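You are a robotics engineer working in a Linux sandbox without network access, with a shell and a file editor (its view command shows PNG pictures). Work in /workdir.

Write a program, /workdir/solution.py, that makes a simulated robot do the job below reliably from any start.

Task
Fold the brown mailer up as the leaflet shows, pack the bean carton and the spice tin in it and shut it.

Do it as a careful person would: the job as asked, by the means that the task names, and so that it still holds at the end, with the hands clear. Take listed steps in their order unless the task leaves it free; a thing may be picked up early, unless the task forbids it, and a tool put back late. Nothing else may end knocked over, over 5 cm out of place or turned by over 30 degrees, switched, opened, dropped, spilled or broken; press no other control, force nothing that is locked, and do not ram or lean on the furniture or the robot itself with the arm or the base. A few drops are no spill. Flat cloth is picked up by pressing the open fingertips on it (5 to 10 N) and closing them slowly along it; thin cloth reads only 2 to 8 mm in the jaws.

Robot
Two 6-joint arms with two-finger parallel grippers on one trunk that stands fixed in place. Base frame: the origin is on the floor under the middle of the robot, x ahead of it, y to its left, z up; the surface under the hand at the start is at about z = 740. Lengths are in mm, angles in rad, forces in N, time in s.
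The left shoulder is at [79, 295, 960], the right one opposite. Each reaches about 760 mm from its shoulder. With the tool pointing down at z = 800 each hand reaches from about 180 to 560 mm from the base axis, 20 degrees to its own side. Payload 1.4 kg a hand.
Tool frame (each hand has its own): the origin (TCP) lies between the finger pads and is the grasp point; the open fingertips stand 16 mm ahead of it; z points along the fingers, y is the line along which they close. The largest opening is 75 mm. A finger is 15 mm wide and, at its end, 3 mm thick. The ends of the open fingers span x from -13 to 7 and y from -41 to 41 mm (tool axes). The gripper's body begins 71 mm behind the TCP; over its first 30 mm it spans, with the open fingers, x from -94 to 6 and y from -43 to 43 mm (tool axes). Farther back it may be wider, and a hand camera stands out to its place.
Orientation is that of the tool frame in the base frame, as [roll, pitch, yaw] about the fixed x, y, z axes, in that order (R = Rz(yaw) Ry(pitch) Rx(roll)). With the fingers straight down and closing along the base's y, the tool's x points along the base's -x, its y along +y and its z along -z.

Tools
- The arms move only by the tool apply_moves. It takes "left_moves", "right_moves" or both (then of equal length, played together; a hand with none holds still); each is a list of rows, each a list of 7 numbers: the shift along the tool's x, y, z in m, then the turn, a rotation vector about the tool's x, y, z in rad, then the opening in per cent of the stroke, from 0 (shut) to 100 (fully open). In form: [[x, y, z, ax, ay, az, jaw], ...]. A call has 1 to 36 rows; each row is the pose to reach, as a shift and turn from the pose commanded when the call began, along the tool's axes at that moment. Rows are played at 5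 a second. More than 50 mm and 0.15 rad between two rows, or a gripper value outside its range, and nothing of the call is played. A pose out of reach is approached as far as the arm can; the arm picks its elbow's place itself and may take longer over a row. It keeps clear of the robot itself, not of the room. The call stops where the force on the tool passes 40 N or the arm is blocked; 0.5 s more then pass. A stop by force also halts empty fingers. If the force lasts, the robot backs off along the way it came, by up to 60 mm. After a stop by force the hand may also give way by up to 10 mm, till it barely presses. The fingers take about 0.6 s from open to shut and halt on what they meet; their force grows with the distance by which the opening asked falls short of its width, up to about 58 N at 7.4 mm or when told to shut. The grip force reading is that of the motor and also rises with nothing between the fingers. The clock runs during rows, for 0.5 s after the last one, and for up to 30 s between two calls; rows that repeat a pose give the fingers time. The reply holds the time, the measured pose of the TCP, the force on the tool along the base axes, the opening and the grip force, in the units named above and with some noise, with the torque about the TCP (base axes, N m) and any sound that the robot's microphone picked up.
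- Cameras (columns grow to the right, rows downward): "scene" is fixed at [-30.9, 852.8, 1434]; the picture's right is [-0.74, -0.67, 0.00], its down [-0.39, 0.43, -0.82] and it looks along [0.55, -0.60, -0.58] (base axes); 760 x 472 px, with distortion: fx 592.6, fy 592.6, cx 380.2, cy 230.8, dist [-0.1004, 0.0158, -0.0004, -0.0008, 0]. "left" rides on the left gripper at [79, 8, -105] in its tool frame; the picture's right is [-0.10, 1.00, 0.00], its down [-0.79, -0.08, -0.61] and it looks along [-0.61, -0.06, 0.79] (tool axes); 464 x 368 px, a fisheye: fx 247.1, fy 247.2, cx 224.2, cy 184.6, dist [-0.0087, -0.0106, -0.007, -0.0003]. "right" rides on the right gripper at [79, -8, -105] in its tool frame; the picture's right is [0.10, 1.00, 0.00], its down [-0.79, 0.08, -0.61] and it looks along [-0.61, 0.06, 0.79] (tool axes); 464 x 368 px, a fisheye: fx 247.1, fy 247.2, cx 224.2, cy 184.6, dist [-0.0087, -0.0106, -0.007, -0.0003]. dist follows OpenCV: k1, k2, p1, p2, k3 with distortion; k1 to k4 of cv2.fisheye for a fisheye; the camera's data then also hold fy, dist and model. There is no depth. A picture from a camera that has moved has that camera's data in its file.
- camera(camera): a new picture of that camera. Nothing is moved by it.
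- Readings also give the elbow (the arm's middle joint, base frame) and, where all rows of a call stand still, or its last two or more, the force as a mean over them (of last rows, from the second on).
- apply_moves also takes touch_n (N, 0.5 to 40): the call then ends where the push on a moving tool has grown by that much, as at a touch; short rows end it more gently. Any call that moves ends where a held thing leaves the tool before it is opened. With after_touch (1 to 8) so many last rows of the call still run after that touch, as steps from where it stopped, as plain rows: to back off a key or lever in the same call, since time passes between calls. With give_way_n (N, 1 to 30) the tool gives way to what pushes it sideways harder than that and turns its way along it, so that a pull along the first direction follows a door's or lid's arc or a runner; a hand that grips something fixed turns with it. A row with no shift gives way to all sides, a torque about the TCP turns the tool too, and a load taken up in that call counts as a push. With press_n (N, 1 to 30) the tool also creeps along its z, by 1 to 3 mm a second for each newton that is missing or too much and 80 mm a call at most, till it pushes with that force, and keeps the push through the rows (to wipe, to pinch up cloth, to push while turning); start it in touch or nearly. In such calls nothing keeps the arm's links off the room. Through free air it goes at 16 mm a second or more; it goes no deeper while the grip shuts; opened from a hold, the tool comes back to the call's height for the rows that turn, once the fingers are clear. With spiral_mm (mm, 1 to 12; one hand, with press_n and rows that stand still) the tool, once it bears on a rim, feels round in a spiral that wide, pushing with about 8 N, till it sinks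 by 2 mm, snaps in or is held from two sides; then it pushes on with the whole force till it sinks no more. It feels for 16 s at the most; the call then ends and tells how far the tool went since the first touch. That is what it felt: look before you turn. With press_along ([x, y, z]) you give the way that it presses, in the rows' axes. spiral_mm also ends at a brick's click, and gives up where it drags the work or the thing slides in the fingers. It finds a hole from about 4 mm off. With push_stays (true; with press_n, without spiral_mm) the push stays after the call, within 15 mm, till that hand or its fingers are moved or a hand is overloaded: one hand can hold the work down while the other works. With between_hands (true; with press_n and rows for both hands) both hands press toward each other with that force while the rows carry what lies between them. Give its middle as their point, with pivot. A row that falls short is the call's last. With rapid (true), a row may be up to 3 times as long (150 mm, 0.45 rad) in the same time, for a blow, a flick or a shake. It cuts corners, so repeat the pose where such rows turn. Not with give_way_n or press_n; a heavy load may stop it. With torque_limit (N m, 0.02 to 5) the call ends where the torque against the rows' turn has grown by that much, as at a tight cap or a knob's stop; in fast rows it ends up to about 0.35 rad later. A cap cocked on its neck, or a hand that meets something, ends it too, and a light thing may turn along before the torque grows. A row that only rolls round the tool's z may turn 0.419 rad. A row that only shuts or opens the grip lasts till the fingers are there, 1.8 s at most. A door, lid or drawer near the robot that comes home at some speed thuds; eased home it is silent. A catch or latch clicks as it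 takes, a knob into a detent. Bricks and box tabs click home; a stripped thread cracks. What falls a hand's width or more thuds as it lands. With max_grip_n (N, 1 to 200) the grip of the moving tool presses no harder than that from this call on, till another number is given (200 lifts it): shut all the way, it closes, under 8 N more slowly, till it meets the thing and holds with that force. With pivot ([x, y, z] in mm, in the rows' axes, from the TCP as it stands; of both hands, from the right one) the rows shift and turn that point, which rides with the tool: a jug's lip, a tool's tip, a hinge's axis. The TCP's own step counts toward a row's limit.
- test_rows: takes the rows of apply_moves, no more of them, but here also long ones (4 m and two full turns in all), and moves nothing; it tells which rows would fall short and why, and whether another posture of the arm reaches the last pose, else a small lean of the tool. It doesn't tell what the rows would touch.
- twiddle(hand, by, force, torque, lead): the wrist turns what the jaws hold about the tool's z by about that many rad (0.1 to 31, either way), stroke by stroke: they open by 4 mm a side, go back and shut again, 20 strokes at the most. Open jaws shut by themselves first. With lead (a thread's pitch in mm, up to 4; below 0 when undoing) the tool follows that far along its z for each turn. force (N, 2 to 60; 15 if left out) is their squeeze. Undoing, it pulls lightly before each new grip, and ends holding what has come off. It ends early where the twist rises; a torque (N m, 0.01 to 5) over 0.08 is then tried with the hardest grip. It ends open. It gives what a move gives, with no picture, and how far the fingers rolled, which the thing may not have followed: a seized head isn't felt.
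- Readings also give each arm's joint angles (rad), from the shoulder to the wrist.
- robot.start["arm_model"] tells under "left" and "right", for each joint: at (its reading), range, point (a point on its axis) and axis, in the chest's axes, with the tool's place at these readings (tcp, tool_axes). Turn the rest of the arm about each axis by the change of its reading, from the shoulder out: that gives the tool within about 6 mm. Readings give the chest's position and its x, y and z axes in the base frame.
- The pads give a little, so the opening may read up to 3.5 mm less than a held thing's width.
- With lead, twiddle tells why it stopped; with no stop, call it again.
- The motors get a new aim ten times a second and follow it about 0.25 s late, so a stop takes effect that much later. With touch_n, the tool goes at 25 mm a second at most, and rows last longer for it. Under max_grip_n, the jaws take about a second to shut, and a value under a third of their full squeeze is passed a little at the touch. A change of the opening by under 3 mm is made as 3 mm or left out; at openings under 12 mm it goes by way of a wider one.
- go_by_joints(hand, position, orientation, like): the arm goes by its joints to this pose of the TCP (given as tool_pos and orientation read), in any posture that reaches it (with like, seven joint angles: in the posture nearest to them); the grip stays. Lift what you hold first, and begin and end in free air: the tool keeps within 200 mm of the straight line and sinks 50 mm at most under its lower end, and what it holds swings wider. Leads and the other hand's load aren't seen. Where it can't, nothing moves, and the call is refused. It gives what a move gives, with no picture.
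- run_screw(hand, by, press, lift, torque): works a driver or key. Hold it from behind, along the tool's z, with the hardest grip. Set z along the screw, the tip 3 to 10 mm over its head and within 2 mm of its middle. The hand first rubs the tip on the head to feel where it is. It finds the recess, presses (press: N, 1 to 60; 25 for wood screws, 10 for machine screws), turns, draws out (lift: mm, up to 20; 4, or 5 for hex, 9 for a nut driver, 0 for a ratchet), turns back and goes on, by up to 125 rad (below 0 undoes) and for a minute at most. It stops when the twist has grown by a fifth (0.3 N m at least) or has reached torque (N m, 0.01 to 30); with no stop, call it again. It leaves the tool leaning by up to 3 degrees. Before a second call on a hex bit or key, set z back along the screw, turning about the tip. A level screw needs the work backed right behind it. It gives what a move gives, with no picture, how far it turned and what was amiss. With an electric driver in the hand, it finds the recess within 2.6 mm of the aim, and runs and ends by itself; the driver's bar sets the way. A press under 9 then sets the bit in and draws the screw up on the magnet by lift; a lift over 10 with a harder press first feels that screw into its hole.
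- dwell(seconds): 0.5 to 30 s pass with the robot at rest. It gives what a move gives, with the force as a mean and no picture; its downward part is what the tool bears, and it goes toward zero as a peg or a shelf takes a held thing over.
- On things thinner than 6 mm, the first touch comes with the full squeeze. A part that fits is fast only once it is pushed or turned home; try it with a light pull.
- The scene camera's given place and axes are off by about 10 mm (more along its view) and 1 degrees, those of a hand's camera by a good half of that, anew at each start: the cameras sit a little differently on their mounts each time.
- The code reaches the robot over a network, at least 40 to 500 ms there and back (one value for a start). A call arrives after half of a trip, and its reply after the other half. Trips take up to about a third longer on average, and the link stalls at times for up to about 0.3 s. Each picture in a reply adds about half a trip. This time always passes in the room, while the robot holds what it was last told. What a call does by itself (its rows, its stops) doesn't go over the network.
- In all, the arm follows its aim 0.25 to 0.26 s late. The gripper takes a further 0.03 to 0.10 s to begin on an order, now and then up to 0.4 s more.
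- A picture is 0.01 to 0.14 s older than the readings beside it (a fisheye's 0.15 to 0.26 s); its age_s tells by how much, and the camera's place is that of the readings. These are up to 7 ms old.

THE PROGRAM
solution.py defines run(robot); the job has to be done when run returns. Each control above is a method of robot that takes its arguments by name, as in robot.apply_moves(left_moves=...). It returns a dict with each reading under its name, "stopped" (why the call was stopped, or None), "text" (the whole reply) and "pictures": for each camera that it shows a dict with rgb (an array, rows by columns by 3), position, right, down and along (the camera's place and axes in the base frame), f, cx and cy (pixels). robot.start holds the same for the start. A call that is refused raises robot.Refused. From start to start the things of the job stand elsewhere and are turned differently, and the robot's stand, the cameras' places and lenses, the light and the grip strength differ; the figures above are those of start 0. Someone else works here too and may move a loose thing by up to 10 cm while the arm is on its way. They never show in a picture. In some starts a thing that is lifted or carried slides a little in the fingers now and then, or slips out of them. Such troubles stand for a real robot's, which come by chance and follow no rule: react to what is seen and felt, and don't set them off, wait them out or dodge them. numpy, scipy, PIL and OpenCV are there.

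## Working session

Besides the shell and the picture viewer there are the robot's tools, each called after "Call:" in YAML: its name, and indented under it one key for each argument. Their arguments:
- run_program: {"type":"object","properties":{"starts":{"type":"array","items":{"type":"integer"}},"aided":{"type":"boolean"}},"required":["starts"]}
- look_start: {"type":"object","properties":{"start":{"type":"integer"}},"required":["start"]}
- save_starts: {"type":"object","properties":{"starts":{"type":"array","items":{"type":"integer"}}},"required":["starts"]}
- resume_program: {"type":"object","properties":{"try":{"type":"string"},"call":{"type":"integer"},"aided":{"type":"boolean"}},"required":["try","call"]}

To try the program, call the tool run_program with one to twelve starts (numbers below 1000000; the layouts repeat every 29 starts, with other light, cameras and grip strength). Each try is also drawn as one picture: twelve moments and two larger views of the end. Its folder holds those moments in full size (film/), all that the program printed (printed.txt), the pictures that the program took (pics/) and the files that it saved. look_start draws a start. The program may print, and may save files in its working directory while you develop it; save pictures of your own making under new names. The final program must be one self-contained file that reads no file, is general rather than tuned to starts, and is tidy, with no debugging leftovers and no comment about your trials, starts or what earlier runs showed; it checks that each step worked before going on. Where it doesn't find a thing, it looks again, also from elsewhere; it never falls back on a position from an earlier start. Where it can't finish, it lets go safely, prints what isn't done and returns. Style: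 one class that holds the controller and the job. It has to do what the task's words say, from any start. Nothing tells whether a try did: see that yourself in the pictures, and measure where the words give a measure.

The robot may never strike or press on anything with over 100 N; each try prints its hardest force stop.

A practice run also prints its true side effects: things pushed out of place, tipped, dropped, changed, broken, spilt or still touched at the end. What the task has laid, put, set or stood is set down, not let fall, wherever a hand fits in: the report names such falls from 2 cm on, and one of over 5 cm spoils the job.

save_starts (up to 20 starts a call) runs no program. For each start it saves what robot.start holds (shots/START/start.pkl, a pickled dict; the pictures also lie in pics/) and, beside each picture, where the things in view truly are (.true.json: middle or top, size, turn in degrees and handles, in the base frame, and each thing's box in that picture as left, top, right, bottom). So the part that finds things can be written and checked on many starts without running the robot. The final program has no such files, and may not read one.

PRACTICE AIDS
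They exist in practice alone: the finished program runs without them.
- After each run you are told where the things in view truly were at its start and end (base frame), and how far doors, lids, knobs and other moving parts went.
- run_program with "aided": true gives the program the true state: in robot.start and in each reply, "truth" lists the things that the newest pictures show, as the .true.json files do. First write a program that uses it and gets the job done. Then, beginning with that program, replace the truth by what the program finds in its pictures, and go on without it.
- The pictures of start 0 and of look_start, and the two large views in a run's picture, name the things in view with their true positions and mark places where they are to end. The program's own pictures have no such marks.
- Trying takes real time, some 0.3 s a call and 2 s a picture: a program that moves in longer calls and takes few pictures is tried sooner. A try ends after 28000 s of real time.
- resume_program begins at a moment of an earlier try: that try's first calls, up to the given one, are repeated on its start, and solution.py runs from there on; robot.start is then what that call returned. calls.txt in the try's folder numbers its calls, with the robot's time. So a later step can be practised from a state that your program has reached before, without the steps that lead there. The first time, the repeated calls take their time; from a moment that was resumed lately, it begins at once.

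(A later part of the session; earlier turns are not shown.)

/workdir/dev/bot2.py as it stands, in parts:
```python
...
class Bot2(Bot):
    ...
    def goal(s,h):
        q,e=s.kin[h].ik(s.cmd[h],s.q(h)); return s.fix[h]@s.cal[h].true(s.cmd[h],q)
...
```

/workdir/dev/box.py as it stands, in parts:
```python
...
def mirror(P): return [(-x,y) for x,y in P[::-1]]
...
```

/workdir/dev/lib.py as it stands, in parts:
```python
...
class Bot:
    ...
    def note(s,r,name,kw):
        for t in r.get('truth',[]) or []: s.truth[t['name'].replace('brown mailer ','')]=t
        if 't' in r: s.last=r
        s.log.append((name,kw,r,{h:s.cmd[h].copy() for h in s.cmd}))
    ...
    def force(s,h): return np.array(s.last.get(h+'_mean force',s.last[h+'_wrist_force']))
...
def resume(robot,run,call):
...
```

View /workdir/tmp/m.png

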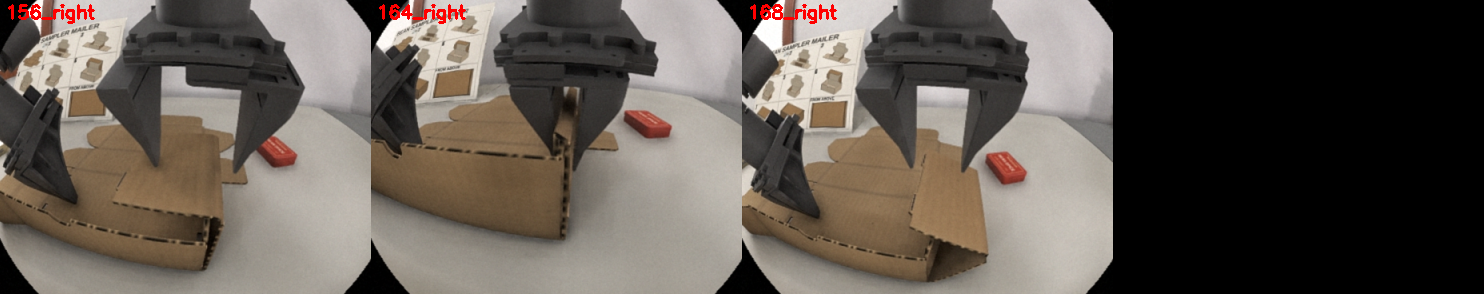

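```bash
cd /workdir; for r in 013 039 056 060 061 069 070 072; do echo "=== $r"; tail -n +3 runs/${r}*/solution.py; done; echo; cut -c1-170 runs/061*/printed.txt | head -40; cut -c1-170 runs/073*/printed.txt | head -30
```

```text
=== 013
def run(robot):
    b=Bot2(robot); b.setup(); b.calibrate()
    b.move(left=(None,0),right=(None,0),hold=2,max_grip_n=20)
    RL=la(30,25)
    b.jump('left',at(RL,[-50,0,40])); b.go(left=at(RL,[-50,0,10]),hold=2); print(b.look('left'))
    b.go(left=at(RL,[-50,0,-3]),step=4,hold=2); print(b.loc('left'),b.lf('left'),b.look('left'))
    print('CALL',b.n); b.save()
    def attempt(name,R,pt,jaw,pre=10,rise=1.5):
        b.jump('right',at(R,[246,0,40],pt))
        b.go(right=(at(R,[246,0,8],pt),jaw),hold=3); b.look('right',pt,True)
        b.go(right=at(R,[246,0,-1.5],pt),step=4,hold=2); print(name,'down',b.loc('right',pt),b.lf('right'))
        b.go(right=at(R,[242-pre,0,-1.5],pt),step=4,hold=2); print('  push',b.loc('right',pt),b.lf('right'),b.look('right',pt))
        b.go(right=[at(R,[242-pre-z*z/150,0,z],pt) for z in np.arange(0,24,rise)]); print('  up',b.loc('right',pt),b.lf('right')); b.angles()
        b.pic('right')
        b.go(right=b.lby('right',[40,0,0])); b.angles()
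        b.go(right=b.lby('right',[0,0,40]))
        Rf=la(90)
        if b.truth['right inner wall']['now']+b.truth['right wall top']['now']>1.5:
            b.go(right=[(at(Rf,[225,0,60]),0),at(Rf,[225,0,1])],step=15,hold=2); b.go(right=at(Rf,[225,0,40])); b.angles()
    attempt('pad15',la(90)@Rx(-15),A(5,-37.5,16),100)
    attempt('pad35',la(90)@Rx(-35),A(5,-37.5,16),100)
    attempt('edge10',la(0,-10),A(7,0,16),0)
    attempt('edge30',la(0,-30),A(7,0,16),0)
    attempt('vert',la(90,0),A(5,3,16),0)
    b.save()
=== 039
def run(robot):
    b=resume3(robot,'036',47)
    drag(b,(370,-40,-180),its=4)
    b.st('end')
    b.save()
=== 056
def run(robot):
    b=resume3(robot,'013',38)
    R=aim(180,28); Rp=Rx(-5)@aim(0,35,-90); X=32
    b.hop('pin',W(Rp,[5,8,60])); b.hop('work',W(R,[X,-139,60]))
    pin_down(b,Rp,(5,8),N=26)
    flift(b,aim(180,20),(X,-129),(0,1),(0,-61.6,0),(-1,0,0),15,5.5,30,pz=26)
    a0=b.ang()['front']
    if a0<5: return
    R=aim(180,33)
    w=fsweep(a0,X,R); b.do(work=[W(R,w.p+[0,-10,1]),W(R,w.p+[0,2,0])],step=8,hold=1); b.st('in')
    for grp in (np.r_[a0,a0,np.arange(a0+6,50,6)],np.arange(52,91,7),np.arange(96,121,6),(127,134,140),(145,150,150),(155,155),(160,160)):
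        ws=[fsweep(a,X,R) for a in grp]
        b.do(work=ws,pin=[b.pinw(-w.F*[.6,.6,0]-Z*np.interp(a,[60,120],[26,15])) for w,a in zip(ws,grp)]); b.st('%d'%grp[-1])
    ws=[fsweep(a,X,R,0) for a in (150,135,120,100)]; b.do(work=ws+[W(R,[X,-85,70]),W(R,[X+40,-85,110])],pin=b.pinw((0,0,-15))); b.st('free')
    pin_up(b,90); b.st('free'); b.pic('scene')
    b.save()
=== 060
def run(robot):
    b=resume3(robot,'059',91); b.fix['right'][2,3]=3.4; b.fix['left'][2,3]=1.0
    Rp=PL(-52); X=0; b.pinw=lambda F=(0,0,-20): W(Rp,[0,-22,2],F); R=PL(55,28)
    b.do(work=[W(R,[X,335,60]),W(R,[X,330,10])]); land(b,'work',R,[X,330,0])
    b.do(work=[W(R,[X,330,2]),W(R,[X,285,2])],step=12,hold=1); b.st('in')
    for grp in (np.arange(6,31,4),np.arange(35,61,5),np.arange(63,85,3),np.arange(87,106,3),np.arange(110,123,4)):
        ws=[bsweep(a) for a in grp]
        b.do(work=ws,pin=[b.pinw(-w.F*[.6,.6,0]-Z*20) for w in ws],step=45); b.st('%d'%grp[-1])
    pin_up(b,8); b.st('unpinned')
    b.do(pin=[W(Rp,[0,-120,20]),W(Rp,[0,-210,70])]); b.st('away')
    for grp in ((126,130,134,134),(138,142,142),(146,146)):
        b.do(work=[bsweep(a) for a in grp]); b.st('%d'%grp[-1])
    b.do(work=[bsweep(a,k=k) for a,k in ((138,.8),(128,.6),(116,.5),(106,.3))]+[W(PL(50),[X,85,52]),W(PL(50),[X,150,70])],step=15); b.st('free')
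    b.pic('scene'); b.save()
=== 061
def run(robot):
    b=resume3(robot,'060',98); b.fix['right'][2,3]=2.6; b.fix['left'][2,3]=1.0
    Rp=PL(-52); X=0; b.pinw=lambda F=(0,0,-20): W(Rp,[0,-22,2],F)
    pin_up(b,10); Rp=PL(-55); pin_down(b,Rp,(0,-36),N=22)
    for grp in (np.arange(6,61,4),np.arange(63,106,3),np.arange(110,127,4),(130,134,134),(138,141,141)):
        ws=[bsweep(a) for a in grp]
        b.do(work=ws,pin=[b.pinw(-w.F*[.6,.6,0]-Z*22) for w in ws],step=45); b.st('%d'%grp[-1])
    def back(a,k):
        c,s=cs(a); return W(PL(np.interp(a,[70,150],[57,20]),12),[X,61.7+54*c+3*s,1.5+54*s-3*c],A(0,-s,c)*5*k)
    for a,k in ((120,.6),(105,.4),(90,.2),(75,0),(60,0)):
        b.do(work=[back(a+7,k),back(a,k)],pin=b.pinw((0,0,-18))); b.st('back %d'%a)
    b.do(work=[W(PL(50),[X,150,70])]); b.st('free')
    pin_up(b,20); b.do(pin=[W(Rp,[0,-120,40])]); b.dwell(10); b.st('later')
    b.pic('scene'); b.save()
=== 069
def run(robot):
    b=resume3(robot,'056',73)
    Rp=ROD(-30,25); b.hop('pin',W(Rp,[-45,-8,90])); pin_down(b,Rp,(-10,-8),N=12)
    b.do(pin=[W(Rp,[-10,y,2],(0,5,-12)) for y in (0,12,24,36,40,40)]); b.do(pin=[W(Rp,[-10,40,2],(0,0,-6)),W(Rp,[-10,40,20])]); b.retrack(); b.st('dragged')
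    pin_down(b,Rp,(-45,-8),N=20); b.retrack(); b.save()
    R=ROD(58,0)
    b.do(work=[W(R,[175,-104,110]),W(R,[175,-104,20])],step=15); land(b,'work',R,A(175,-104,-1)); b.do(work=[W(R,[175,-104,13]),W(R,[142,-104,13])],hold=1); b.st('at')
    for grp in ((-20,0,20,40),(60,80,100),(115,130,130),(145,145),(155,155)):
        b.do(work=[ear(a,R=R,z=14) for a in grp],step=12); b.st('ear %d'%grp[-1])
    b.do(work=[ear(110,R=R,z=16),W(R,[130,-10,25]),W(R,[160,-10,60])]); b.st('free')
    b.retrack()
    b.hop('work',F2(256,50)); b.do(work=[F2(256,25),F2(256,8)]); land(b,'work',R90,A(256,-8,0))
    b.save(); b.st('landed')
    b.do(work=[F2(256,1),F2(243,.5)],step=5,hold=1); b.do(work=[F2(243,0,F=(-3,0,-1))],hold=1); b.st('load')
    arc=lambda a:F2(103.3+(141.7-2)*cs(a)[0]+3,141.7*cs(a)[1]+.5-np.interp(a,[20,55],[0,8]),np.interp(a,[5,30],[0,18]),F=A(-3,0,0)+1.6*min(1,a/10)*A(-cs(a)[1],0,cs(a)[0]))
    for grp in (np.arange(1,16,1.5),np.arange(18,36,3),np.arange(40,56,5)):
        b.do(work=[arc(a) for a in grp]); b.st('arc %d'%grp[-1])
    b.do(work=[F2(150,113,18,F=(-2,0,0))],step=12); b.st('push')
    b.do(work=[F2(108,113,18,F=(-2,0,0))],step=12); b.st('push')
    b.pic('scene')
    for grp in ((10,25,40),(55,70,85)):
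        b.do(work=[F2(103-45*cs(a)[1]+4*cs(a)[0],69.5+45*cs(a)[0]+3*cs(a)[1],np.interp(a,[0,60],[18,0]),F=5*A(-cs(a)[0],0,-cs(a)[1])) for a in grp]); b.st('ridge %d'%grp[-1])
    b.do(work=[F2(59,76,0,60,F=(0,0,-5))],hold=2,step=8); b.st('open')
    b.pic('scene'); b.pic('right')
    for x,z,g in ((61,55,48),(65,35,41),(70,20,36)):
        b.do(work=[F2(x,z,0,g,F=(0,0,-4))],step=8,hold=1); b.st('down %d'%z)
    for g in (24,14,0):
        b.do(work=[W(R90,[105-max(g,10)/2,-8,20],jaw=g/.75)],hold=3); b.st('shut %d'%g); print(b.last['right_finger_gap'],b.last['right_grip_force'])
    b.do(work=[W(R90,[100,-8,20],jaw=50)],hold=2); b.do(work=[W(R90,[100,-8,110])]); b.st('free')
    b.pic('scene'); b.pic('right')
    b.save()
=== 070
def run(robot):
    b=resume3(robot,'069',103); b.fix['left'][2,3]=2.2; b.fix['right'][2,3]=2
    Rp=ROD(-30,25); b.pinw=lambda F=(0,0,-20): W(Rp,[-45,-8,2],F)
    b.hop('work',F2(256,50))
    flift(b,R90,(242,-8),(-1,0),(103.3,0,0),(0,-1,0),7,1.8,40,pz=20,tries=1); b.save()
    roll(b)
    b.save()
=== 072
def run(robot):
    b=resume3(robot,'070',128); b.fix['left'][2,3]=2.2; b.fix['right'][2,3]=2.9
    def g(): print('      ',b.last['right_finger_gap'],b.last['right_grip_force'])
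    R=aim(90,46)
    b.do(work=[W(R90,[100,-8,20],jaw=22)],hold=3); b.do(work=[W(R,[100,28,24],jaw=22)],step=8); b.st('tilt'); g()
    b.do(work=[W(R,[100,28,24],jaw=12)],hold=5); b.st('regrip'); g()
    for z in (18,13,9,5,1,-3,-7):
        b.do(work=[W(R,[100,28,z],jaw=12)],step=2,hold=1); b.st('z %d'%z); g()
        if b.lf('right')[2]>30: break
    b.pic('right'); b.pic('left')
    b.do(work=[W(R,[100,28,15],jaw=12)]); b.do(work=[W(R,[100,28,15],jaw=50)],hold=2,max_grip_n=200); b.do(work=[W(R90,[100,-8,110])]); b.st('free')
    b.pic('right')
    b.save()

   touch left 7.0 gap -1.5/6.4 f 1.5/4.7 fix 1.3
[108] 58 [ -1.3 181.8 187.4] [-1.6  3.4 -2.1] | 377 -36 742 -169.0  back=43 lid=19 tuck=4
[109] 105 [ 5.8 47.8 54.3] [0.3 3.3 0.8] | 377 -36 741 -169.0  back=100 lid=8 tuck=1
[110] 126 [ 4.3 38.8 38.7] [-1.3  3.8  1.5] | 377 -36 741 -169.0  back=115 lid=8 tuck=1
[111] 134 [ 4.6 34.1 36. ] [3.2 3.  3.1] | 377 -36 741 -169.0  back=122 lid=8 tuck=1
[112] 141 [ 4.6 28.1 31.9] [2.8 3.4 3.3] | 377 -36 741 -169.0  back=132 lid=8 tuck=1
[113] back 120 [ 2.2 40.  45.6] [-3.   0.9 -1. ] | 377 -36 741 -169.0  back=111 lid=8 tuck=1
[114] back 105 [ 0.4 51.2 53.1] [0.6 1.3 1.4] | 377 -36 741 -169.0  back=97 lid=8 tuck=1
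[115] back 90 [ 0.8 66.6 53. ] [1.2 0.8 0.9] | 377 -36 741 -169.0  back=81 lid=8 tuck=1
[116] back 75 [-1.4 81.2 49.8] [ 2.6 -0.5  0.3] | 377 -36 741 -169.0  back=67 lid=7 tuck=1
[117] back 60 [-2.1 91.5 46.3] [ 1.5 -0.6  2. ] | 377 -36 741 -169.0  back=64 lid=7 tuck=1
[118] free [ -3.5 146.3  69.3] [ 0.2 -0.6 -2.1] | 377 -36 741 -169.0  back=64 lid=7 tuck=1
[121] later [ -0.3 147.1  70.2] [-0.7  0.2 -1.4] | 377 -36 741 -169.0  back=64 lid=7 tuck=1
[112]   cmd 141 est 130 r 43 [ 5.2 31.  31.9] [2.8 3.4 3.3] | 377 -36 741 -169.0  back=132 lid=8 tuck=1
[113]   cmd 148 est 137 r 50 [ 4.4 22.4 32.7] [3.  7.3 6. ] | 377 -34 741 -169.0  bearR=-4 bearL=-4 back=137 lid=6 tuck=1
   ! pin wrist-tuck -4
  [114] ['the left forearm leant on something, up to 5 N']
[114]   cmd 155 est 143 r 50 [ 5.  19.6 28.7] [ 2.4  6.2 13.2] | 377 -33 741 -169.0  bearR=-13 bearL=-13 back=141
   ! pin wrist-tuck -5
  [115] ['the left forearm leant on something, up to 5 N']
[115]   cmd 162 est 148 r 51 [ 5.6 16.8 24.8] [ 1.7  8.  18.9] | 377 -33 741 -169.0  bearR=-26 bearL=-26 back=147 lid=-6 tuck=-2
   ! pin wrist-tuck -5
[116]   cmd 167 est 152 r 51 [ 5.8 14.9 21.5] [ 1.7  9.7 20.5] | 377 -33 741 -169.0  bearR=-43 bearL=-43 back=151 lid=-11 tuck=-2
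   ! pin wrist-tuck -6
  [117] ['the left forearm leant on something, up to 5 N']
[117] released [-3.3 97.  59. ] [ 1.8 -0.6  1.3] | 377 -33 741 -169.0  bearR=-23 bearL=-23 back=86 lid=2
[120] free [  0.2 151.7  69.4] [ 0.8 -1.5  0.8] | 377 -33 741 -169.0  bearR=-23 bearL=-23 back=86 lid=2
[122] over [24.4 18.7 48.2] [0.9 0.3 0.7] | 377 -33 741 -169.0  bearR=-23 bearL=-23 back=86 lid=2
   ! pin wrist-tuck 6
   touch right 1.0 gap 0.1/3.0 f 1.7/7.7 fix 0.0
   touch left 5.0 gap 0.8/3.1 f 1.8/14.4 fix 2.2
  [136] ['stopped in row 6 (right hand): the force on the tool passed its limit at 40 N (the readings are from after the']
Traceback (most recent call last):
  File "solution.py", line 13, in run
    flift(b,PL(0,20),(X,-129),(0,1),(0,-61.6,0),(-1,0,0),15,5.5,30,pz=26,tries=5); b.save()
    ~~~~~^^^^^^^^^^^^^^^^^^^^^^^^^^^^^^^^^^^^^^^^^^^^^^^^^^^^^^^^^^^^^^^^^^^^^^^^
  File "/workdir/dev/ops.py", line 157, in flift
    b.do(work=[W(R,c0+off*n0-Z,n0*N*k-Z*dn) for k in ks],pin=[b.pinw(-n0*N*k*cancel-Z*pz) for k in ks],hold=1); b.st('load')
    ~~~~^^^^^^^^^^^^^^^^^^^^^^^^^^^^^^^^^^^^^^^^^^^^^^^^^^^^^^^^^^^^^^^^^^^^^^^^^^^^^^^^^^^^^^^^^^^^^^^^^^^^^^
```

```bash
mkdir -p /workdir/src && cd /workdir/src && cat > 00_head.py <<'E'
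"""Folds a roll-end mailer up from its flat blank, packs a carton and a tin in it and shuts it.

Lengths are in mm, forces in N, angles in degrees (joint angles in rad). The mailer's own frame
lies on the table under the middle of its floor, y toward the lid and x toward its right side.
"""
from collections import namedtuple
from types import SimpleNamespace

import cv2
import numpy as np
from numpy.linalg import inv, norm
from scipy.ndimage import map_coordinates
from scipy.optimize import least_squares
from scipy.spatial.transform import Rotation

HANDS = ('left', 'right')
TABLE = 740.0
UP = np.array([0.0, 0.0, 1.0])
TIP = np.array([5.0, 0.0, 16.0])                    # the fingertips' middle in the tool frame
STROKE = 75.0
JOINTS = [0, 1, 3, 4, 5, 6]                         # the readings that belong to real joints
STIFFNESS = np.array([300, 330, 330, 16, 16, 9.0])  # N m per rad
FRICTION = np.radians([.07, .3, .17, .8, .8, .7])   # how far a joint trails its command
SAG = np.radians([0, 0, 0, .45, 0, -.15])

Way = namedtuple('Way', 'axes tip force gap')


class Snag(Exception):
    """A step has not worked."""


def vec(*values):
    return np.array(values, float)


def unit(v):
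    return np.asarray(v, float) / norm(v)


def cos_sin(degrees):
    return np.cos(np.radians(degrees)), np.sin(np.radians(degrees))


def wrap(degrees):
    return (degrees + 180) % 360 - 180


def spin(vector):
    return cv2.Rodrigues(np.asarray(vector, float))[0]


def unspin(axes):
    return Rotation.from_matrix(axes).as_rotvec()


def rx(degrees):
    return spin([np.radians(degrees), 0, 0])


def ry(degrees):
    return spin([0, np.radians(degrees), 0])


def rz(degrees):
    return spin([0, 0, np.radians(degrees)])


def pose(axes=np.eye(3), origin=(0, 0, 0)):
    matrix = np.eye(4)
    matrix[:3, :3], matrix[:3, 3] = axes, origin
    return matrix


def flat_pose(x, y, yaw):
    return pose(rz(yaw), (x, y, TABLE))


def yaw_of(frame):
    return np.degrees(np.arctan2(frame[1, 0], frame[0, 0]))


def twist(six):
    return pose(spin(six[3:]), six[:3])


def untwist(frame):
    return np.r_[frame[:3, 3], unspin(frame[:3, :3])]


def hinged(point, axis, degrees):
    axes = spin(np.radians(degrees) * np.asarray(axis, float))
    return pose(axes, point - axes @ point)


def apply(frame, points):
    return np.asarray(points, float) @ frame[:3, :3].T + frame[:3, 3]


def aim(azimuth, tilt):
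    """Tool axes whose fingers lean by tilt from straight down toward the azimuth."""
    return rz(azimuth) @ ry(-tilt) @ np.diag([-1.0, 1, -1])


def blend(a, b, share):
    """The way that lies this share of the way from a to b."""
    return Way(a.axes @ spin(share * unspin(a.axes.T @ b.axes)),
               *(u + share * (v - u) for u, v in zip(a[1:], b[1:])))


def forward(arm, q):
    """The tool's pose at these joint angles, and its Jacobian."""
    frame, axes, points = np.eye(4), [], []
    for axis, point, angle in zip(arm.axes, arm.points, q - arm.zero):
        axes.append(frame[:3, :3] @ axis)
        points.append(apply(frame, point))
        frame = frame @ hinged(point, axis, np.degrees(angle))
    frame = frame @ arm.tool
    return frame, np.r_[np.cross(axes, frame[:3, 3] - points).T, np.transpose(axes)]


def inverse(arm, way, q=None):
    """Joint angles that put the fingertips at the way, or None."""
    origin = way.tip - way.axes @ TIP
    if q is None:
        bearing = np.arctan2(*(origin - arm.points[0])[1::-1])
        q = vec(bearing * arm.axes[0, 2], .7, 1.4, 1, 1.57, 0)
    weight = vec(1, 1, 1, 200, 200, 200)
    for _ in range(60):
        frame, jacobian = forward(arm, q)
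        error = weight * np.r_[origin - frame[:3, 3], unspin(way.axes @ frame[:3, :3].T)]
        if norm(error) < .05:
            return q
        jacobian = jacobian * weight[:, None]
        step = np.linalg.solve(jacobian.T @ jacobian + 25 * np.eye(6), jacobian.T @ error)
        q = np.clip(q + step * min(1, .4 / np.abs(step).max()), *arm.limits.T)
    return None
E
cat > 30_motion.py <<'E'
class Packer:
    """The controller and the job."""

    def __init__(self, robot):
        self.robot = robot
        self.reply = robot.start
        self.arms = {hand: self.new_arm(hand) for hand in HANDS}
        self.box = np.eye(4)
        self.folds = dict.fromkeys(HINGES, 0.0)
        self.clicks = 0
        self.pinned = None
        self.assign('right')

    # ---- Arms

    def new_arm(self, hand):
        model, chest = self.reply['arm_model'][hand], vec(*self.reply['chest position'])
        read = self.read_pose(hand)
        arm = SimpleNamespace(
            zero=np.array(model['at'])[JOINTS], limits=np.array(model['range'])[JOINTS],
            points=np.array(model['point'])[JOINTS] + chest,
            axes=np.array([unit(model['axis'][joint]) for joint in JOINTS]),
            tool=pose(orthonormal(np.transpose(model['tool_axes'])), model['tcp'] + chest),
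            mount=inv(read) @ camera_pose(self.reply['pictures'][hand]),
            bias=np.zeros(6), shift=np.zeros(3), drift=np.zeros(6), told=read)
        arm.q = arm.pull = self.read_joints(hand)
        arm.way = Way(read[:3, :3], apply(read, TIP), np.zeros(3), STROKE)
        return arm

    def read_pose(self, hand):
        axes = Rotation.from_euler('xyz', self.reply[hand + '_orientation']).as_matrix()
        return pose(axes, self.reply[hand + '_tool_pos'])

    def read_joints(self, hand):
        return np.array(self.reply[hand + '_joint angles'])[JOINTS]

    def read_force(self, hand):
        return np.array(self.reply.get(hand + '_mean force', self.reply[hand + '_wrist_force']))

    def read_gap(self, hand):
        return self.reply[hand + '_finger_gap']

    def tool_pose(self, hand):
        """Where the tool truly is, as far as is known."""
        arm = self.arms[hand]
        return pose(origin=arm.shift) @ forward(arm, self.read_joints(hand) + arm.bias)[0]

    def call(self, control, **arguments):
        self.reply = getattr(self.robot, control)(**arguments)
        self.clicks += self.reply['text'].count('click')
        return self.reply

    def command(self, arm, way):
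        """The pose to ask of the soft joints so that the tips get to the way with its force."""
        q = inverse(arm, way, arm.q)
        if q is None:
            raise Snag('a pose is out of reach')
        wrench = np.r_[way.force, np.cross(way.axes @ TIP, way.force)]
        pull = q + forward(arm, q)[1].T @ wrench / 1000 / STIFFNESS
        arm.drift = np.clip(arm.drift + (pull - arm.pull) / (.4 * FRICTION), -1, 1)
        arm.q, arm.pull, arm.way = q, pull, way
        return forward(arm, pull - arm.bias + SAG + FRICTION * arm.drift)[0]

    def settle(self, hand):
        """Take the place where the hand has got to as its aim."""
        arm = self.arms[hand]
        arm.q = arm.pull = self.read_joints(hand) + arm.bias
        frame = forward(arm, arm.q)[0]
        arm.way = Way(frame[:3, :3], apply(frame, TIP), np.zeros(3), arm.way.gap)

    def legs(self, ways):
        """Per leg of the ways, each moving hand's aim; a pin answers the working hand's push."""
        last = {hand: self.arms[hand].way for hand in HANDS}
        for index in range(max(map(len, ways.values()))):
            leg = {}
            for hand, path in ways.items():
                way = path[min(index, len(path) - 1)]
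                leg[hand] = way._replace(tip=way.tip - self.arms[hand].shift,
                                         gap=last[hand].gap if way.gap is None else way.gap)
            if self.pinned and self.helper not in ways:
                answer = leg[self.worker].force * [-.6, -.6, 0] - self.pinned * UP
                leg[self.helper] = last[self.helper]._replace(force=answer)
            last.update(leg)
            yield leg

    def play(self, ways, step=30, hold=0, **options):
        """Move the hands through their ways together, by at most step a row."""
        rows = []
        for leg in self.legs(ways):
            starts = {hand: self.arms[hand].way for hand in leg}
            count = max(max(norm(b.tip - a.tip) / step, norm(unspin(a.axes.T @ b.axes)) / .13,
                            norm(b.force - a.force) / 5, .5)
                        for a, b in zip(starts.values(), leg.values()))
            for share in np.linspace(0, 1, int(np.ceil(count - .01)) + 1)[1:]:
                row = {}
                for hand in leg:
                    way = blend(starts[hand], leg[hand], share)
                    row[hand] = self.command(self.arms[hand], way), way.gap
                rows += self.bridge(rows[-1] if rows else None, row)
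        rows += rows[-1:] * hold
        for first in range(0, len(rows), 36):
            self.send(rows[first:first + 36], options)

    def bridge(self, before, row):
        """The row, after as many rows as the controller needs between it and the one before."""
        starts = {hand: before[hand][0] if before else self.arms[hand].told for hand in row}
        steps = {hand: untwist(inv(starts[hand]) @ row[hand][0]) for hand in row}
        count = 1 + int(max(max(norm(s[:3]) / 48, norm(s[3:]) / .145) for s in steps.values()))
        return [{hand: (starts[hand] @ twist(steps[hand] * index / count), row[hand][1])
                 for hand in row} for index in range(1, count + 1)]

    def send(self, rows, options):
        moves = {}
        for hand in rows[0]:
            back = inv(self.arms[hand].told)
            moves[hand + '_moves'] = [
                (untwist(back @ row[hand][0]) / [1000, 1000, 1000, 1, 1, 1]).tolist()
                + [float(np.clip(100 * row[hand][1] / STROKE, 0, 100))] for row in rows]
        reply = self.call('apply_moves', **moves, **options)
        for hand in rows[0]:
            self.arms[hand].told = rows[-1][hand][0]
        if reply['stopped'] or 'out of reach' in reply['text']:
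            for hand in rows[0]:
                self.arms[hand].told = self.read_pose(hand)
                self.settle(hand)
            self.pinned = None
            raise Snag(reply['stopped'] or 'a pose is out of reach')

    def jump(self, hand, way):
        """Go to a way in free air by the joints."""
        arm = self.arms[hand]
        way = way._replace(tip=way.tip - arm.shift, gap=arm.way.gap)
        q = inverse(arm, way)
        if q is None:
            raise Snag('a pose is out of reach')
        arm.q = q
        told = self.command(arm, way)
        self.call('go_by_joints', hand=hand, position=told[:3, 3].tolist(),
                  orientation=Rotation.from_matrix(told[:3, :3]).as_euler('xyz').tolist(),
                  like=np.insert(q, 2, 0).tolist())
        arm.told = told

    # ---- Moves in the mailer's frame

    def assign(self, worker, side=1):
        """Name the working hand; with side -1 all ways are mirrored to the mailer's left."""
        self.worker, self.helper = worker, HANDS[worker == 'left']
        self.mirror = vec(side, 1, 1)

    def way(self, axes, tip, force=(0, 0, 0), gap=None):
        frame = self.box[:3, :3] * self.mirror
        return Way(frame @ axes * self.mirror[[1, 0, 2]], apply(self.box, tip * self.mirror),
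                   frame @ force, gap)

    def work(self, *ways, **options):
        self.play({self.worker: ways}, **options)

    def help(self, *ways, **options):
        self.play({self.helper: ways}, **options)

    def tip(self, hand):
        return apply(inv(self.box) @ self.tool_pose(hand), TIP) * self.mirror

    def land(self, hand, way):
        """Lower the fingertips onto the surface on which the way lies, and learn their height."""
        self.play({hand: [way._replace(tip=way.tip + 7 * UP)]})
        for depth in range(-3, 16, 2):
            self.play({hand: [way._replace(tip=way.tip - depth * UP)]}, step=3, hold=1)
            height = apply(self.tool_pose(hand), TIP)[2] - way.tip[2]
            push = self.read_force(hand)[2]
            if push > 9 or (push > 4.5 and height + depth > 2.5):
                self.arms[hand].shift = self.arms[hand].shift - (height + .07 * push) * UP
                return
        raise Snag('the fingers have met no surface')

    def bear_down(self, hand, way, push):
        """Press the fingertips on a surface; gives the force to ask for that push."""
        arm = self.arms[hand]
        self.land(hand, way)
        self.settle(hand)
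        anchor = arm.way._replace(tip=arm.way.tip + arm.shift)
        self.play({hand: [anchor._replace(force=-.6 * push * UP)]}, hold=1)
        asked = push * np.clip(.6 * push / max(self.read_force(hand)[2], 1), .5, 1.5)
        self.play({hand: [anchor._replace(force=-asked * UP)]}, hold=1)
        return asked

    def pin(self, axes, x, y, push=20):
        """Hold the mailer's floor down with the helping hand while the other one works."""
        self.help(self.way(axes, (x, y, 22), gap=0))
        self.pinned = self.bear_down(self.helper, self.way(axes, (x, y, 3)), push)

    def let_up(self, hand, height=25):
        arm = self.arms[hand]
        eased = arm.way._replace(tip=arm.way.tip + arm.shift, force=np.zeros(3))
        self.play({hand: [eased, eased._replace(tip=eased.tip + height * UP)]})

    def unpin(self, height=25):
        self.pinned = None
        self.let_up(self.helper, height)
E
```

```text
(no output)
```

```bash
cd /workdir && python - <<'E'
import re
p='src/50_job.py'; s=open(p).read()
s=s.replace("push, lift, upto):","push, lift, upto, follow=0):")
s=s.replace("""            ways.append(self.way(axes, point + 3 * inward, force))
        self.work(*ways)""","""            turned = spin(follow * unspin(swing[:3, :3])) @ axes
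            ways.append(self.way(turned, point + 3 * inward, force))
        self.work(*ways)""")
s=s.replace("self.work(self.way(axes, point - 8 * inward + 5 * UP),\n                  self.way(axes, before","self.work(self.way(turned, point - 8 * inward + 5 * UP),\n                  self.way(turned, before")
open(p,'w').write(s)
p='solution.py'; s=open(p).read()
s=s.replace("6.5,1.6,20)","7,1.6,38,.7)")
open(p,'w').write(s)
E
```

```text
(no output)
```

Call:
run_program:
  starts: [12]
  aided: true

```text
start 12: the program crashed; ended at 4 s after 3 calls; force stops 0; side effects: none; picture: runs/074_start12/film.png
truly, at the start (base frame, mm): brown mailer middle [376.0, -12.0, 741.0], turned -94.0 degrees; bean carton middle [499.0, 350.0, 751.0], turned -21.0 degrees; brown mailer inside top [380.0, -13.0, 743.0], turned -94.0 degrees; spice tin middle [559.0, -252.0, 749.0], turned -167.0 degrees; brown mailer right inner wall middle [361.0, -223.0, 741.0], turned to 0.0 degrees (shut 90.0, open 0.0); brown mailer right wall top middle [364.0, -187.0, 741.0], turned to 0.0 degrees (shut 90.0, open 0.0); brown mailer right outer wall middle [367.0, -149.0, 741.0], turned to 0.0 degrees (shut 90.0, open 0.0); brown mailer right front ear middle [273.0, -133.0, 741.0], turned to -0.0 degrees (shut 90.0, open 0.0); brown mailer left inner wall middle [391.0, 199.0, 741.0], turned to 0.0 degrees (shut 90.0, open 0.0); brown mailer right back ear middle [461.0, -146.0, 741.0], turned to 0.0 degrees (shut 90.0, open 0.0); brown mailer left wall top middle [388.0, 162.0, 741.0], turned to 0.0 degrees (shut 90.0, open 0.0); brown mailer left front ear middle [291.0, 122.0, 741.0], turned to -0.0 degrees (shut 90.0, open 0.0)
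truly, at the end (base frame, mm): brown mailer middle [376.0, -12.0, 741.0], turned -94.0 degrees; bean carton middle [499.0, 350.0, 751.0], turned -21.0 degrees; brown mailer inside top [380.0, -13.0, 743.0], turned -94.0 degrees; spice tin middle [559.0, -252.0, 749.0], turned -167.0 degrees; brown mailer left front ear middle [291.0, 122.0, 741.0], turned to -0.0 degrees (shut 90.0, open 0.0); brown mailer left outer wall middle [386.0, 125.0, 741.0], turned to 0.0 degrees (shut 90.0, open 0.0); brown mailer left wall top middle [388.0, 162.0, 741.0], turned to 0.0 degrees (shut 90.0, open 0.0); brown mailer front wall middle [281.0, -6.0, 741.0], turned to 0.0 degrees (shut 90.0, open 0.0); brown mailer left inner wall middle [391.0, 199.0, 741.0], turned to 0.0 degrees (shut 90.0, open 0.0); brown mailer left back ear middle [479.0, 108.0, 741.0], turned to 0.0 degrees (shut 90.0, open 0.0); brown mailer back wall middle [472.0, -19.0, 741.0], turned to -0.0 degrees (shut 90.0, open 0.0); brown mailer right front ear middle [273.0, -133.0, 741.0], turned to -0.0 degrees (shut 90.0, open 0.0); brown mailer left lid wing middle [574.0, 92.0, 741.0], turned to 0.0 degrees (shut 90.0, open 0.0); brown mailer right outer wall middle [367.0, -149.0, 741.0], turned to 0.0 degrees (shut 90.0, open 0.0); brown mailer lid middle [565.0, -25.0, 741.0], turned to -0.0 degrees (shut 90.0, open 0.0); brown mailer right inner wall middle [361.0, -223.0, 741.0], turned to 0.0 degrees (shut 90.0, open 0.0)
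truly, parts that move: brown mailer right inner wall turns from 90 (shut) to 0 (open) degrees: 0 at the start, 0 to 0 on the way, 0 at the end; brown mailer right wall top turns from 90 (shut) to 0 (open) degrees: 0 at the start, 0 to 0 on the way, 0 at the end; brown mailer right outer wall turns from 90 (shut) to 0 (open) degrees: 0 at the start, 0 to 0 on the way, 0 at the end; brown mailer right front ear turns from 90 (shut) to 0 (open) degrees: -0 at the start, -0 to -0 on the way, -0 at the end; brown mailer left inner wall turns from 90 (shut) to 0 (open) degrees: 0 at the start, 0 to 0 on the way, 0 at the end; brown mailer right back ear turns from 90 (shut) to 0 (open) degrees: 0 at the start, 0 to 0 on the way, 0 at the end; brown mailer left wall top turns from 90 (shut) to 0 (open) degrees: 0 at the start, 0 to 0 on the way, 0 at the end; brown mailer left front ear turns from 90 (shut) to 0 (open) degrees: -0 at the start, -0 to -0 on the way, -0 at the end
; s.status('start')
    ~~~~~~~~~~~~~~~^^
  File "/workdir/dev/harness.py", line 69, in old_calibrate
    s.jump(h,Way(aim(sg*az,tl),vec(*p)*[1,sg,1]-16*UP,np.zeros(3),None)); s.call('dwell',seconds=.5); pic=s.pic(h)
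                                                                                                          ~~~~~^^^
  File "/workdir/dev/harness.py", line 61, in pic
    def pic(s,c): s.snap(); return s.call('camera',camera=c)['pictures'][c]
                                   ~~~~~~^^^^^^^^^^^^^^^^^^^
  File "/workdir/dev/harness.py", line 33, in call
    s.shots.append(dict(n=s.n,cam=h,pic=p,truth=copy.deepcopy(s.truth),box=s.box.copy(),folds=dict(s.folds),arms=copy.deepcopy(s.arms),q={k:s.read_joints(k) for k in HANDS},gap={k:s.read_gap(k) for k in HANDS}))
                                                                                                                                            ~~~~~~~~~~~~~^^^
  File "sol.py", line 240, in read_joints
    return np.array(self.reply[hand + '_joint angles'])[JOINTS]
                    ~~~~~~~~~~^^^^^^^^^^^^^^^^^^^^^^^^
KeyError: 'left_joint angles'

During handling of the above exception, another exception occurred:

Traceback (most recent call last):
  File "solution.py", line 20, in run
    def run(robot): guard(Dev(robot),job)
                    ~~~~~^^^^^^^^^^^^^^^^
  File "/workdir/dev/harness.py", line 81, in guard
    finally: s.status('end',HANDS,show=True); s.save()
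             ~~~~~~~~^^^^^^^^^^^^^^^^^^^^^^^
  File "/workdir/dev/harness.py", line 40, in status
    for h in hands or [s.worker]: o+=' %s%s F%s'%(h[0],s.tip(h),s.box[:3,:3].T@s.read_force(h)*s.mirror)
                                                       ~~~~~^^^
  File "sol.py", line 367, in tip
    return apply(inv(self.box) @ self.tool_pose(hand), TIP) * self.mirror
                                 ~~~~~~~~~~~~~~^^^^^^
  File "sol.py", line 251, in tool_pose
    return pose(origin=arm.shift) @ forward(arm, self.read_joints(hand) + arm.bias)[0]
                                                 ~~~~~~~~~~~~~~~~^^^^^^
  File "sol.py", line 240, in read_joints
    return np.array(self.reply[hand + '_joint angles'])[JOINTS]
                    ~~~~~~~~~~^^^^^^^^^^^^^^^^^^^^^^^^
KeyError: 'left_joint angles'
```

```bash
cd /workdir && python - <<'E'
p='src/30_motion.py'; s=open(p).read()
s=s.replace("""    def command(self""","""    def picture(self, camera):
        return self.robot.camera(camera=camera)['pictures'][camera]

    def command(self""")
open(p,'w').write(s)
p='dev/harness.py'; s=open(p).read()
s=s.replace("""        for h,p in r.get('pictures',{}).items():
            s.shots.append(dict(n=s.n,cam=h,pic=p,truth=copy.deepcopy(s.truth),box=s.box.copy(),folds=dict(s.folds),arms=copy.deepcopy(s.arms),q={k:s.read_joints(k) for k in HANDS},gap={k:s.read_gap(k) for k in HANDS}))
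""","")
s=s.replace("""    def pic(s,c): s.snap(); return s.call('camera',camera=c)['pictures'][c]
""","""    def picture(s,c):
        s.snap(); s.n+=1; r=s.robot.camera(camera=c); s.note(r); p=r['pictures'][c]
        s.shots.append(dict(n=s.n,cam=c,pic=p,truth=copy.deepcopy(s.truth),state=s.states[s.n-1])); return p
    pic=picture
    def tpark(s,name,h,to):
        t=s.truth[name]; c=vec(*t['centre'][:2],743); rad=np.degrees(np.arctan2(c[1]-(300 if h=='left' else -300),c[0]-60))
        R=aim((t['yaw']-rad+90)%180-90+rad,15); W=lambda p,z,g=None: Way(R,vec(p[0],p[1],z),np.zeros(3),g)
        s.jump(h,W(c,800)); s.play({h:[W(c,790,75),W(c,745)]},hold=2); s.play({h:[W(c,745,0)]},hold=3,max_grip_n=12)
        s.play({h:[W(c,790),W(to,790),W(to,750)]},hold=1); s.play({h:[W(to,744)]},step=4,hold=1); s.play({h:[W(to,744,75)]},hold=2,max_grip_n=200); s.play({h:[W(to,830)]})
""")
open(p,'w').write(s)
p='solution.py'; s=open(p).read()
s=s.replace("    goal=","    s.tpark('spice tin','right',(500,-480))\n    goal=")
open(p,'w').write(s)
E
grep -h park runs/03*/solution.py
```

```text
    park(b,'spice tin','right',(400,-540),-20)
    park(b,'spice tin','right',(400,-540),-20)
```

Call:
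run_program:
  starts: [12]
  aided: true

```text
start 12: the program ran to its end; ended at 114 s after 73 calls; force stops 0; side effects: none; picture: runs/075_start12/film.png
truly, at the start (base frame, mm): brown mailer middle [376.0, -12.0, 741.0], turned -94.0 degrees; bean carton middle [499.0, 350.0, 751.0], turned -21.0 degrees; brown mailer inside top [380.0, -13.0, 743.0], turned -94.0 degrees; spice tin middle [559.0, -252.0, 749.0], turned -167.0 degrees; brown mailer right inner wall middle [361.0, -223.0, 741.0], turned to 0.0 degrees (shut 90.0, open 0.0); brown mailer right wall top middle [364.0, -187.0, 741.0], turned to 0.0 degrees (shut 90.0, open 0.0); brown mailer right outer wall middle [367.0, -149.0, 741.0], turned to 0.0 degrees (shut 90.0, open 0.0); brown mailer right front ear middle [273.0, -133.0, 741.0], turned to -0.0 degrees (shut 90.0, open 0.0); brown mailer left inner wall middle [391.0, 199.0, 741.0], turned to 0.0 degrees (shut 90.0, open 0.0); brown mailer right back ear middle [461.0, -146.0, 741.0], turned to 0.0 degrees (shut 90.0, open 0.0); brown mailer left wall top middle [388.0, 162.0, 741.0], turned to 0.0 degrees (shut 90.0, open 0.0); brown mailer left front ear middle [291.0, 122.0, 741.0], turned to -0.0 degrees (shut 90.0, open 0.0)
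truly, at the end (base frame, mm): brown mailer middle [408.0, -24.0, 742.0], turned -99.0 degrees; bean carton middle [499.0, 350.0, 751.0], turned -21.0 degrees; brown mailer inside top [412.0, -24.0, 743.0], turned -99.0 degrees; spice tin middle [498.0, -482.0, 749.0], turned -167.0 degrees; brown mailer front wall middle [314.0, -8.0, 742.0], turned to 0.0 degrees (shut 90.0, open 0.0); brown mailer right outer wall middle [386.0, -159.0, 742.0], turned to 0.0 degrees (shut 90.0, open 0.0); brown mailer back wall middle [503.0, -39.0, 742.0], turned to -0.0 degrees (shut 90.0, open 0.0); brown mailer right front ear middle [294.0, -134.0, 742.0], turned to 0.0 degrees (shut 90.0, open 0.0); brown mailer right wall top middle [379.0, -196.0, 742.0], turned to 0.0 degrees (shut 90.0, open 0.0); brown mailer right back ear middle [480.0, -165.0, 742.0], turned to 0.0 degrees (shut 90.0, open 0.0); brown mailer left outer wall middle [431.0, 112.0, 742.0], turned to 0.0 degrees (shut 90.0, open 0.0); brown mailer left front ear middle [336.0, 118.0, 742.0], turned to 0.0 degrees (shut 90.0, open 0.0); brown mailer left back ear middle [522.0, 87.0, 742.0], turned to 0.0 degrees (shut 90.0, open 0.0); brown mailer right inner wall middle [373.0, -232.0, 742.0], turned to 0.0 degrees (shut 90.0, open 0.0); brown mailer left wall top middle [437.0, 149.0, 742.0], turned to 0.0 degrees (shut 90.0, open 0.0); brown mailer lid middle [595.0, -55.0, 742.0], turned to 0.0 degrees (shut 90.0, open 0.0)
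truly, parts that move: brown mailer right inner wall turns from 90 (shut) to 0 (open) degrees: 0 at the start, 0 to 0 on the way, 0 at the end; brown mailer right wall top turns from 90 (shut) to 0 (open) degrees: 0 at the start, 0 to 0 on the way, 0 at the end; brown mailer right outer wall turns from 90 (shut) to 0 (open) degrees: 0 at the start, 0 to 0 on the way, 0 at the end; brown mailer right front ear turns from 90 (shut) to 0 (open) degrees: -0 at the start, -0 to -0 on the way, 0 at the end; brown mailer left inner wall turns from 90 (shut) to 0 (open) degrees: 0 at the start, 0 to 0 on the way, 0 at the end; brown mailer right back ear turns from 90 (shut) to 0 (open) degrees: 0 at the start, 0 to 0 on the way, 0 at the end; brown mailer left wall top turns from 90 (shut) to 0 (open) degrees: 0 at the start, 0 to 0 on the way, 0 at the end; brown mailer left front ear turns from 90 (shut) to 0 (open) degrees: -0 at the start, -0 to -0 on the way, 0 at the end
left 5 [ 1.12  0.03  1.06 -0.85  1.54 -2.03]
right 5 [ 0.95  0.14  0.68 -0.57  1.8   2.09]
[32] start r[274.25 -56.25 142.02] F[0.08 1.61 0.1 ] | 376 -12 741 -94 
[34] tpark:66 r[225.35 203.4    4.3 ] F[-0.1   0.15  1.02] | 376 -12 741 -94 
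[35] tpark:66 r[223.84 206.8    4.57] F[ 0.15 -0.86  1.4 ] | 376 -12 741 -94 
[36] tpark:67 r[456.8  162.34   6.77] F[-0.67 -0.45  0.6 ] | 376 -12 741 -94 
[37] tpark:67 r[458.03 162.8    4.6 ] F[-0.61 -1.25  4.3 ] | 376 -12 741 -94 
[38] tpark:67 r[458.26 162.57   5.48] F[-0.31 -0.81  0.49] | 376 -12 741 -94 
[39] tpark:67 r[457.29 165.65  88.75] F[-0.81  0.04 -2.2 ] | 376 -12 741 -94 
   land right [0.   0.   2.24] [ 1.   1.2 12.9]
[48] slide:418 r[ 0.27 -2.    2.48] F[-1.57  3.59 14.6 ] | 376 -12 741 -94 
[49] slide:418 r[ 0.83 -1.48  2.48] F[-1.58  2.29 11.4 ] | 376 -12 741 -94 
[50] slide:421 r[27.45 10.42  3.07] F[0.58 0.34 0.4 ] | 402 -19 742 -96 
[51] slide:423 r[25.06 13.57 62.22] F[-0.21  1.49 -1.1 ] | 402 -19 742 -96 
   land right [0.   0.   2.63] [-4.7 -2.5 10.8]
[59] slide:418 r[ 0.43 -2.61  1.43] F[ 2.29 -3.47 11.5 ] | 402 -19 741 -96 
[60] slide:418 r[-0.27 -1.97  2.7 ] F[ 1.7  -1.72  8.2 ] | 402 -19 741 -96 
[61] slide:421 r[ 22.03 -19.71   2.72] F[ 1.3  -1.77  2.9 ] | 404 -21 742 -97 
[62] slide:423 r[ 18.   -13.34  61.62] F[ 0.07  0.31 -1.1 ] | 405 -21 742 -97 
   land right [0.  0.  3.5] [-3.6 -2.9 11.6]
[70] slide:418 r[-0.24 -3.19  2.58] F[-1.98 -0.25 16.7 ] | 405 -21 741 -97 
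[71] slide:418 r[ 0.36 -2.55  2.58] F[-0.52 -0.67 12.4 ] | 405 -21 741 -97 
[72] slide:421 r[ 25.25 -26.44   4.05] F[-0.17 -0.22  4.2 ] | 407 -24 741 -99 
[73] slide:423 r[ 17.62 -18.4   60.44] F[-0.55  0.33 -1.6 ] | 408 -24 742 -99 
SNAG a pose is out of reach
[('guard', 85), ('job', 12), ('jump', 57), ('jump', 343)]
[73] end l[-282.93 -153.52  140.03] F[0.22 0.54 0.  ] r[ 15.76 -21.21  60.44] F[-0.56  0.31 -1.6 ] | 408 -24 742 -99
```

```bash
cd /workdir && python - <<'E'
p='src/50_job.py'; s=open(p).read()
a=s.index("    def slide("); b=s.index("    # ---- Folding")
s=s[:a]+'''    def slide(self, grips, goal, push=9):
        """Drag the blank to the goal under both hands' fingertips, which press on its grips."""
        start, turn = self.box, wrap(yaw_of(goal) - yaw_of(self.box))
        count = 1 + int(max(norm(goal[:3, 3] - start[:3, 3]), 2 * abs(turn)) / 15)
        frames = [pose(rz(turn * share) @ start[:3, :3], (start + share * (goal - start))[:3, 3])
                  for share in np.linspace(0, 1, count + 1)]
        ways = {}
        for hand in HANDS:
            track = np.array([apply(frame, (*grips[hand], 3)) for frame in frames])
            axes = self.reaching(hand, track.mean(0), 38)
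            self.jump(hand, Way(axes, track[0] + 60 * UP, np.zeros(3), None))
            down = -self.bear_down(hand, Way(axes, track[0], np.zeros(3), 0), push) * UP
            pulls = [.45 * push * step / max(norm(step), 2) for step in np.diff(track, axis=0)]
            ways[hand] = [Way(axes, tip, down + pull, 0) for tip, pull in
                          zip([*track, track[-1]], [pulls[0], *pulls, np.zeros(3)])]
        self.play(ways, hold=1)
        for hand in HANDS:
            self.let_up(hand, 60)
        self.box = goal

    def reaching(self, hand, point, tilt):
        """Tool axes that lean away from the hand's shoulder."""
        x, y, _ = point - self.arms[hand].points[0]
        return aim(np.degrees(np.arctan2(y, x)), tilt)

'''+s[b:]
open(p,'w').write(s)
p='dev/harness.py'; s=open(p).read()
s=s.replace("import lib,cal,box as BX","import lib,cal,box as BX\nnp.set_printoptions(precision=0,suppress=True,linewidth=160)")
s=s.replace("s.out('   land',h,s.arms[h].shift,s.read_force(h))","s.out('   land',h,'%.1f'%s.arms[h].shift[2],s.read_force(h))")
s=s.replace("o+=' %s%s F%s'%(h[0],s.tip(h),s.box[:3,:3].T@s.read_force(h)*s.mirror)","o+=' %s(%.0f %.0f %.1f) F(%.0f %.0f %.0f)'%(h[0],*s.tip(h),*(s.box[:3,:3].T@s.read_force(h)*s.mirror))")
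open(p,'w').write(s)
p='solution.py'; s=open(p).read()
s=s.replace("    s.old_calibrate(); s.peek(); s.status('start')\n    s.tpark('spice tin','right',(500,-480))\n","")
s=s.replace("s.slide('right',(0,0),goal,30-turn/2,8); s.peek()","g=(s.box[:3,:3].T@rz(-turn/2)@vec(0,115,0))[:2]; s.slide({'left':g,'right':-g},goal); s.peek()")
s=s.replace("guard(Dev(robot),job)","guard(resume(robot,'075',39),job)")
open(p,'w').write(s)
E
```

```text
(no output)
```

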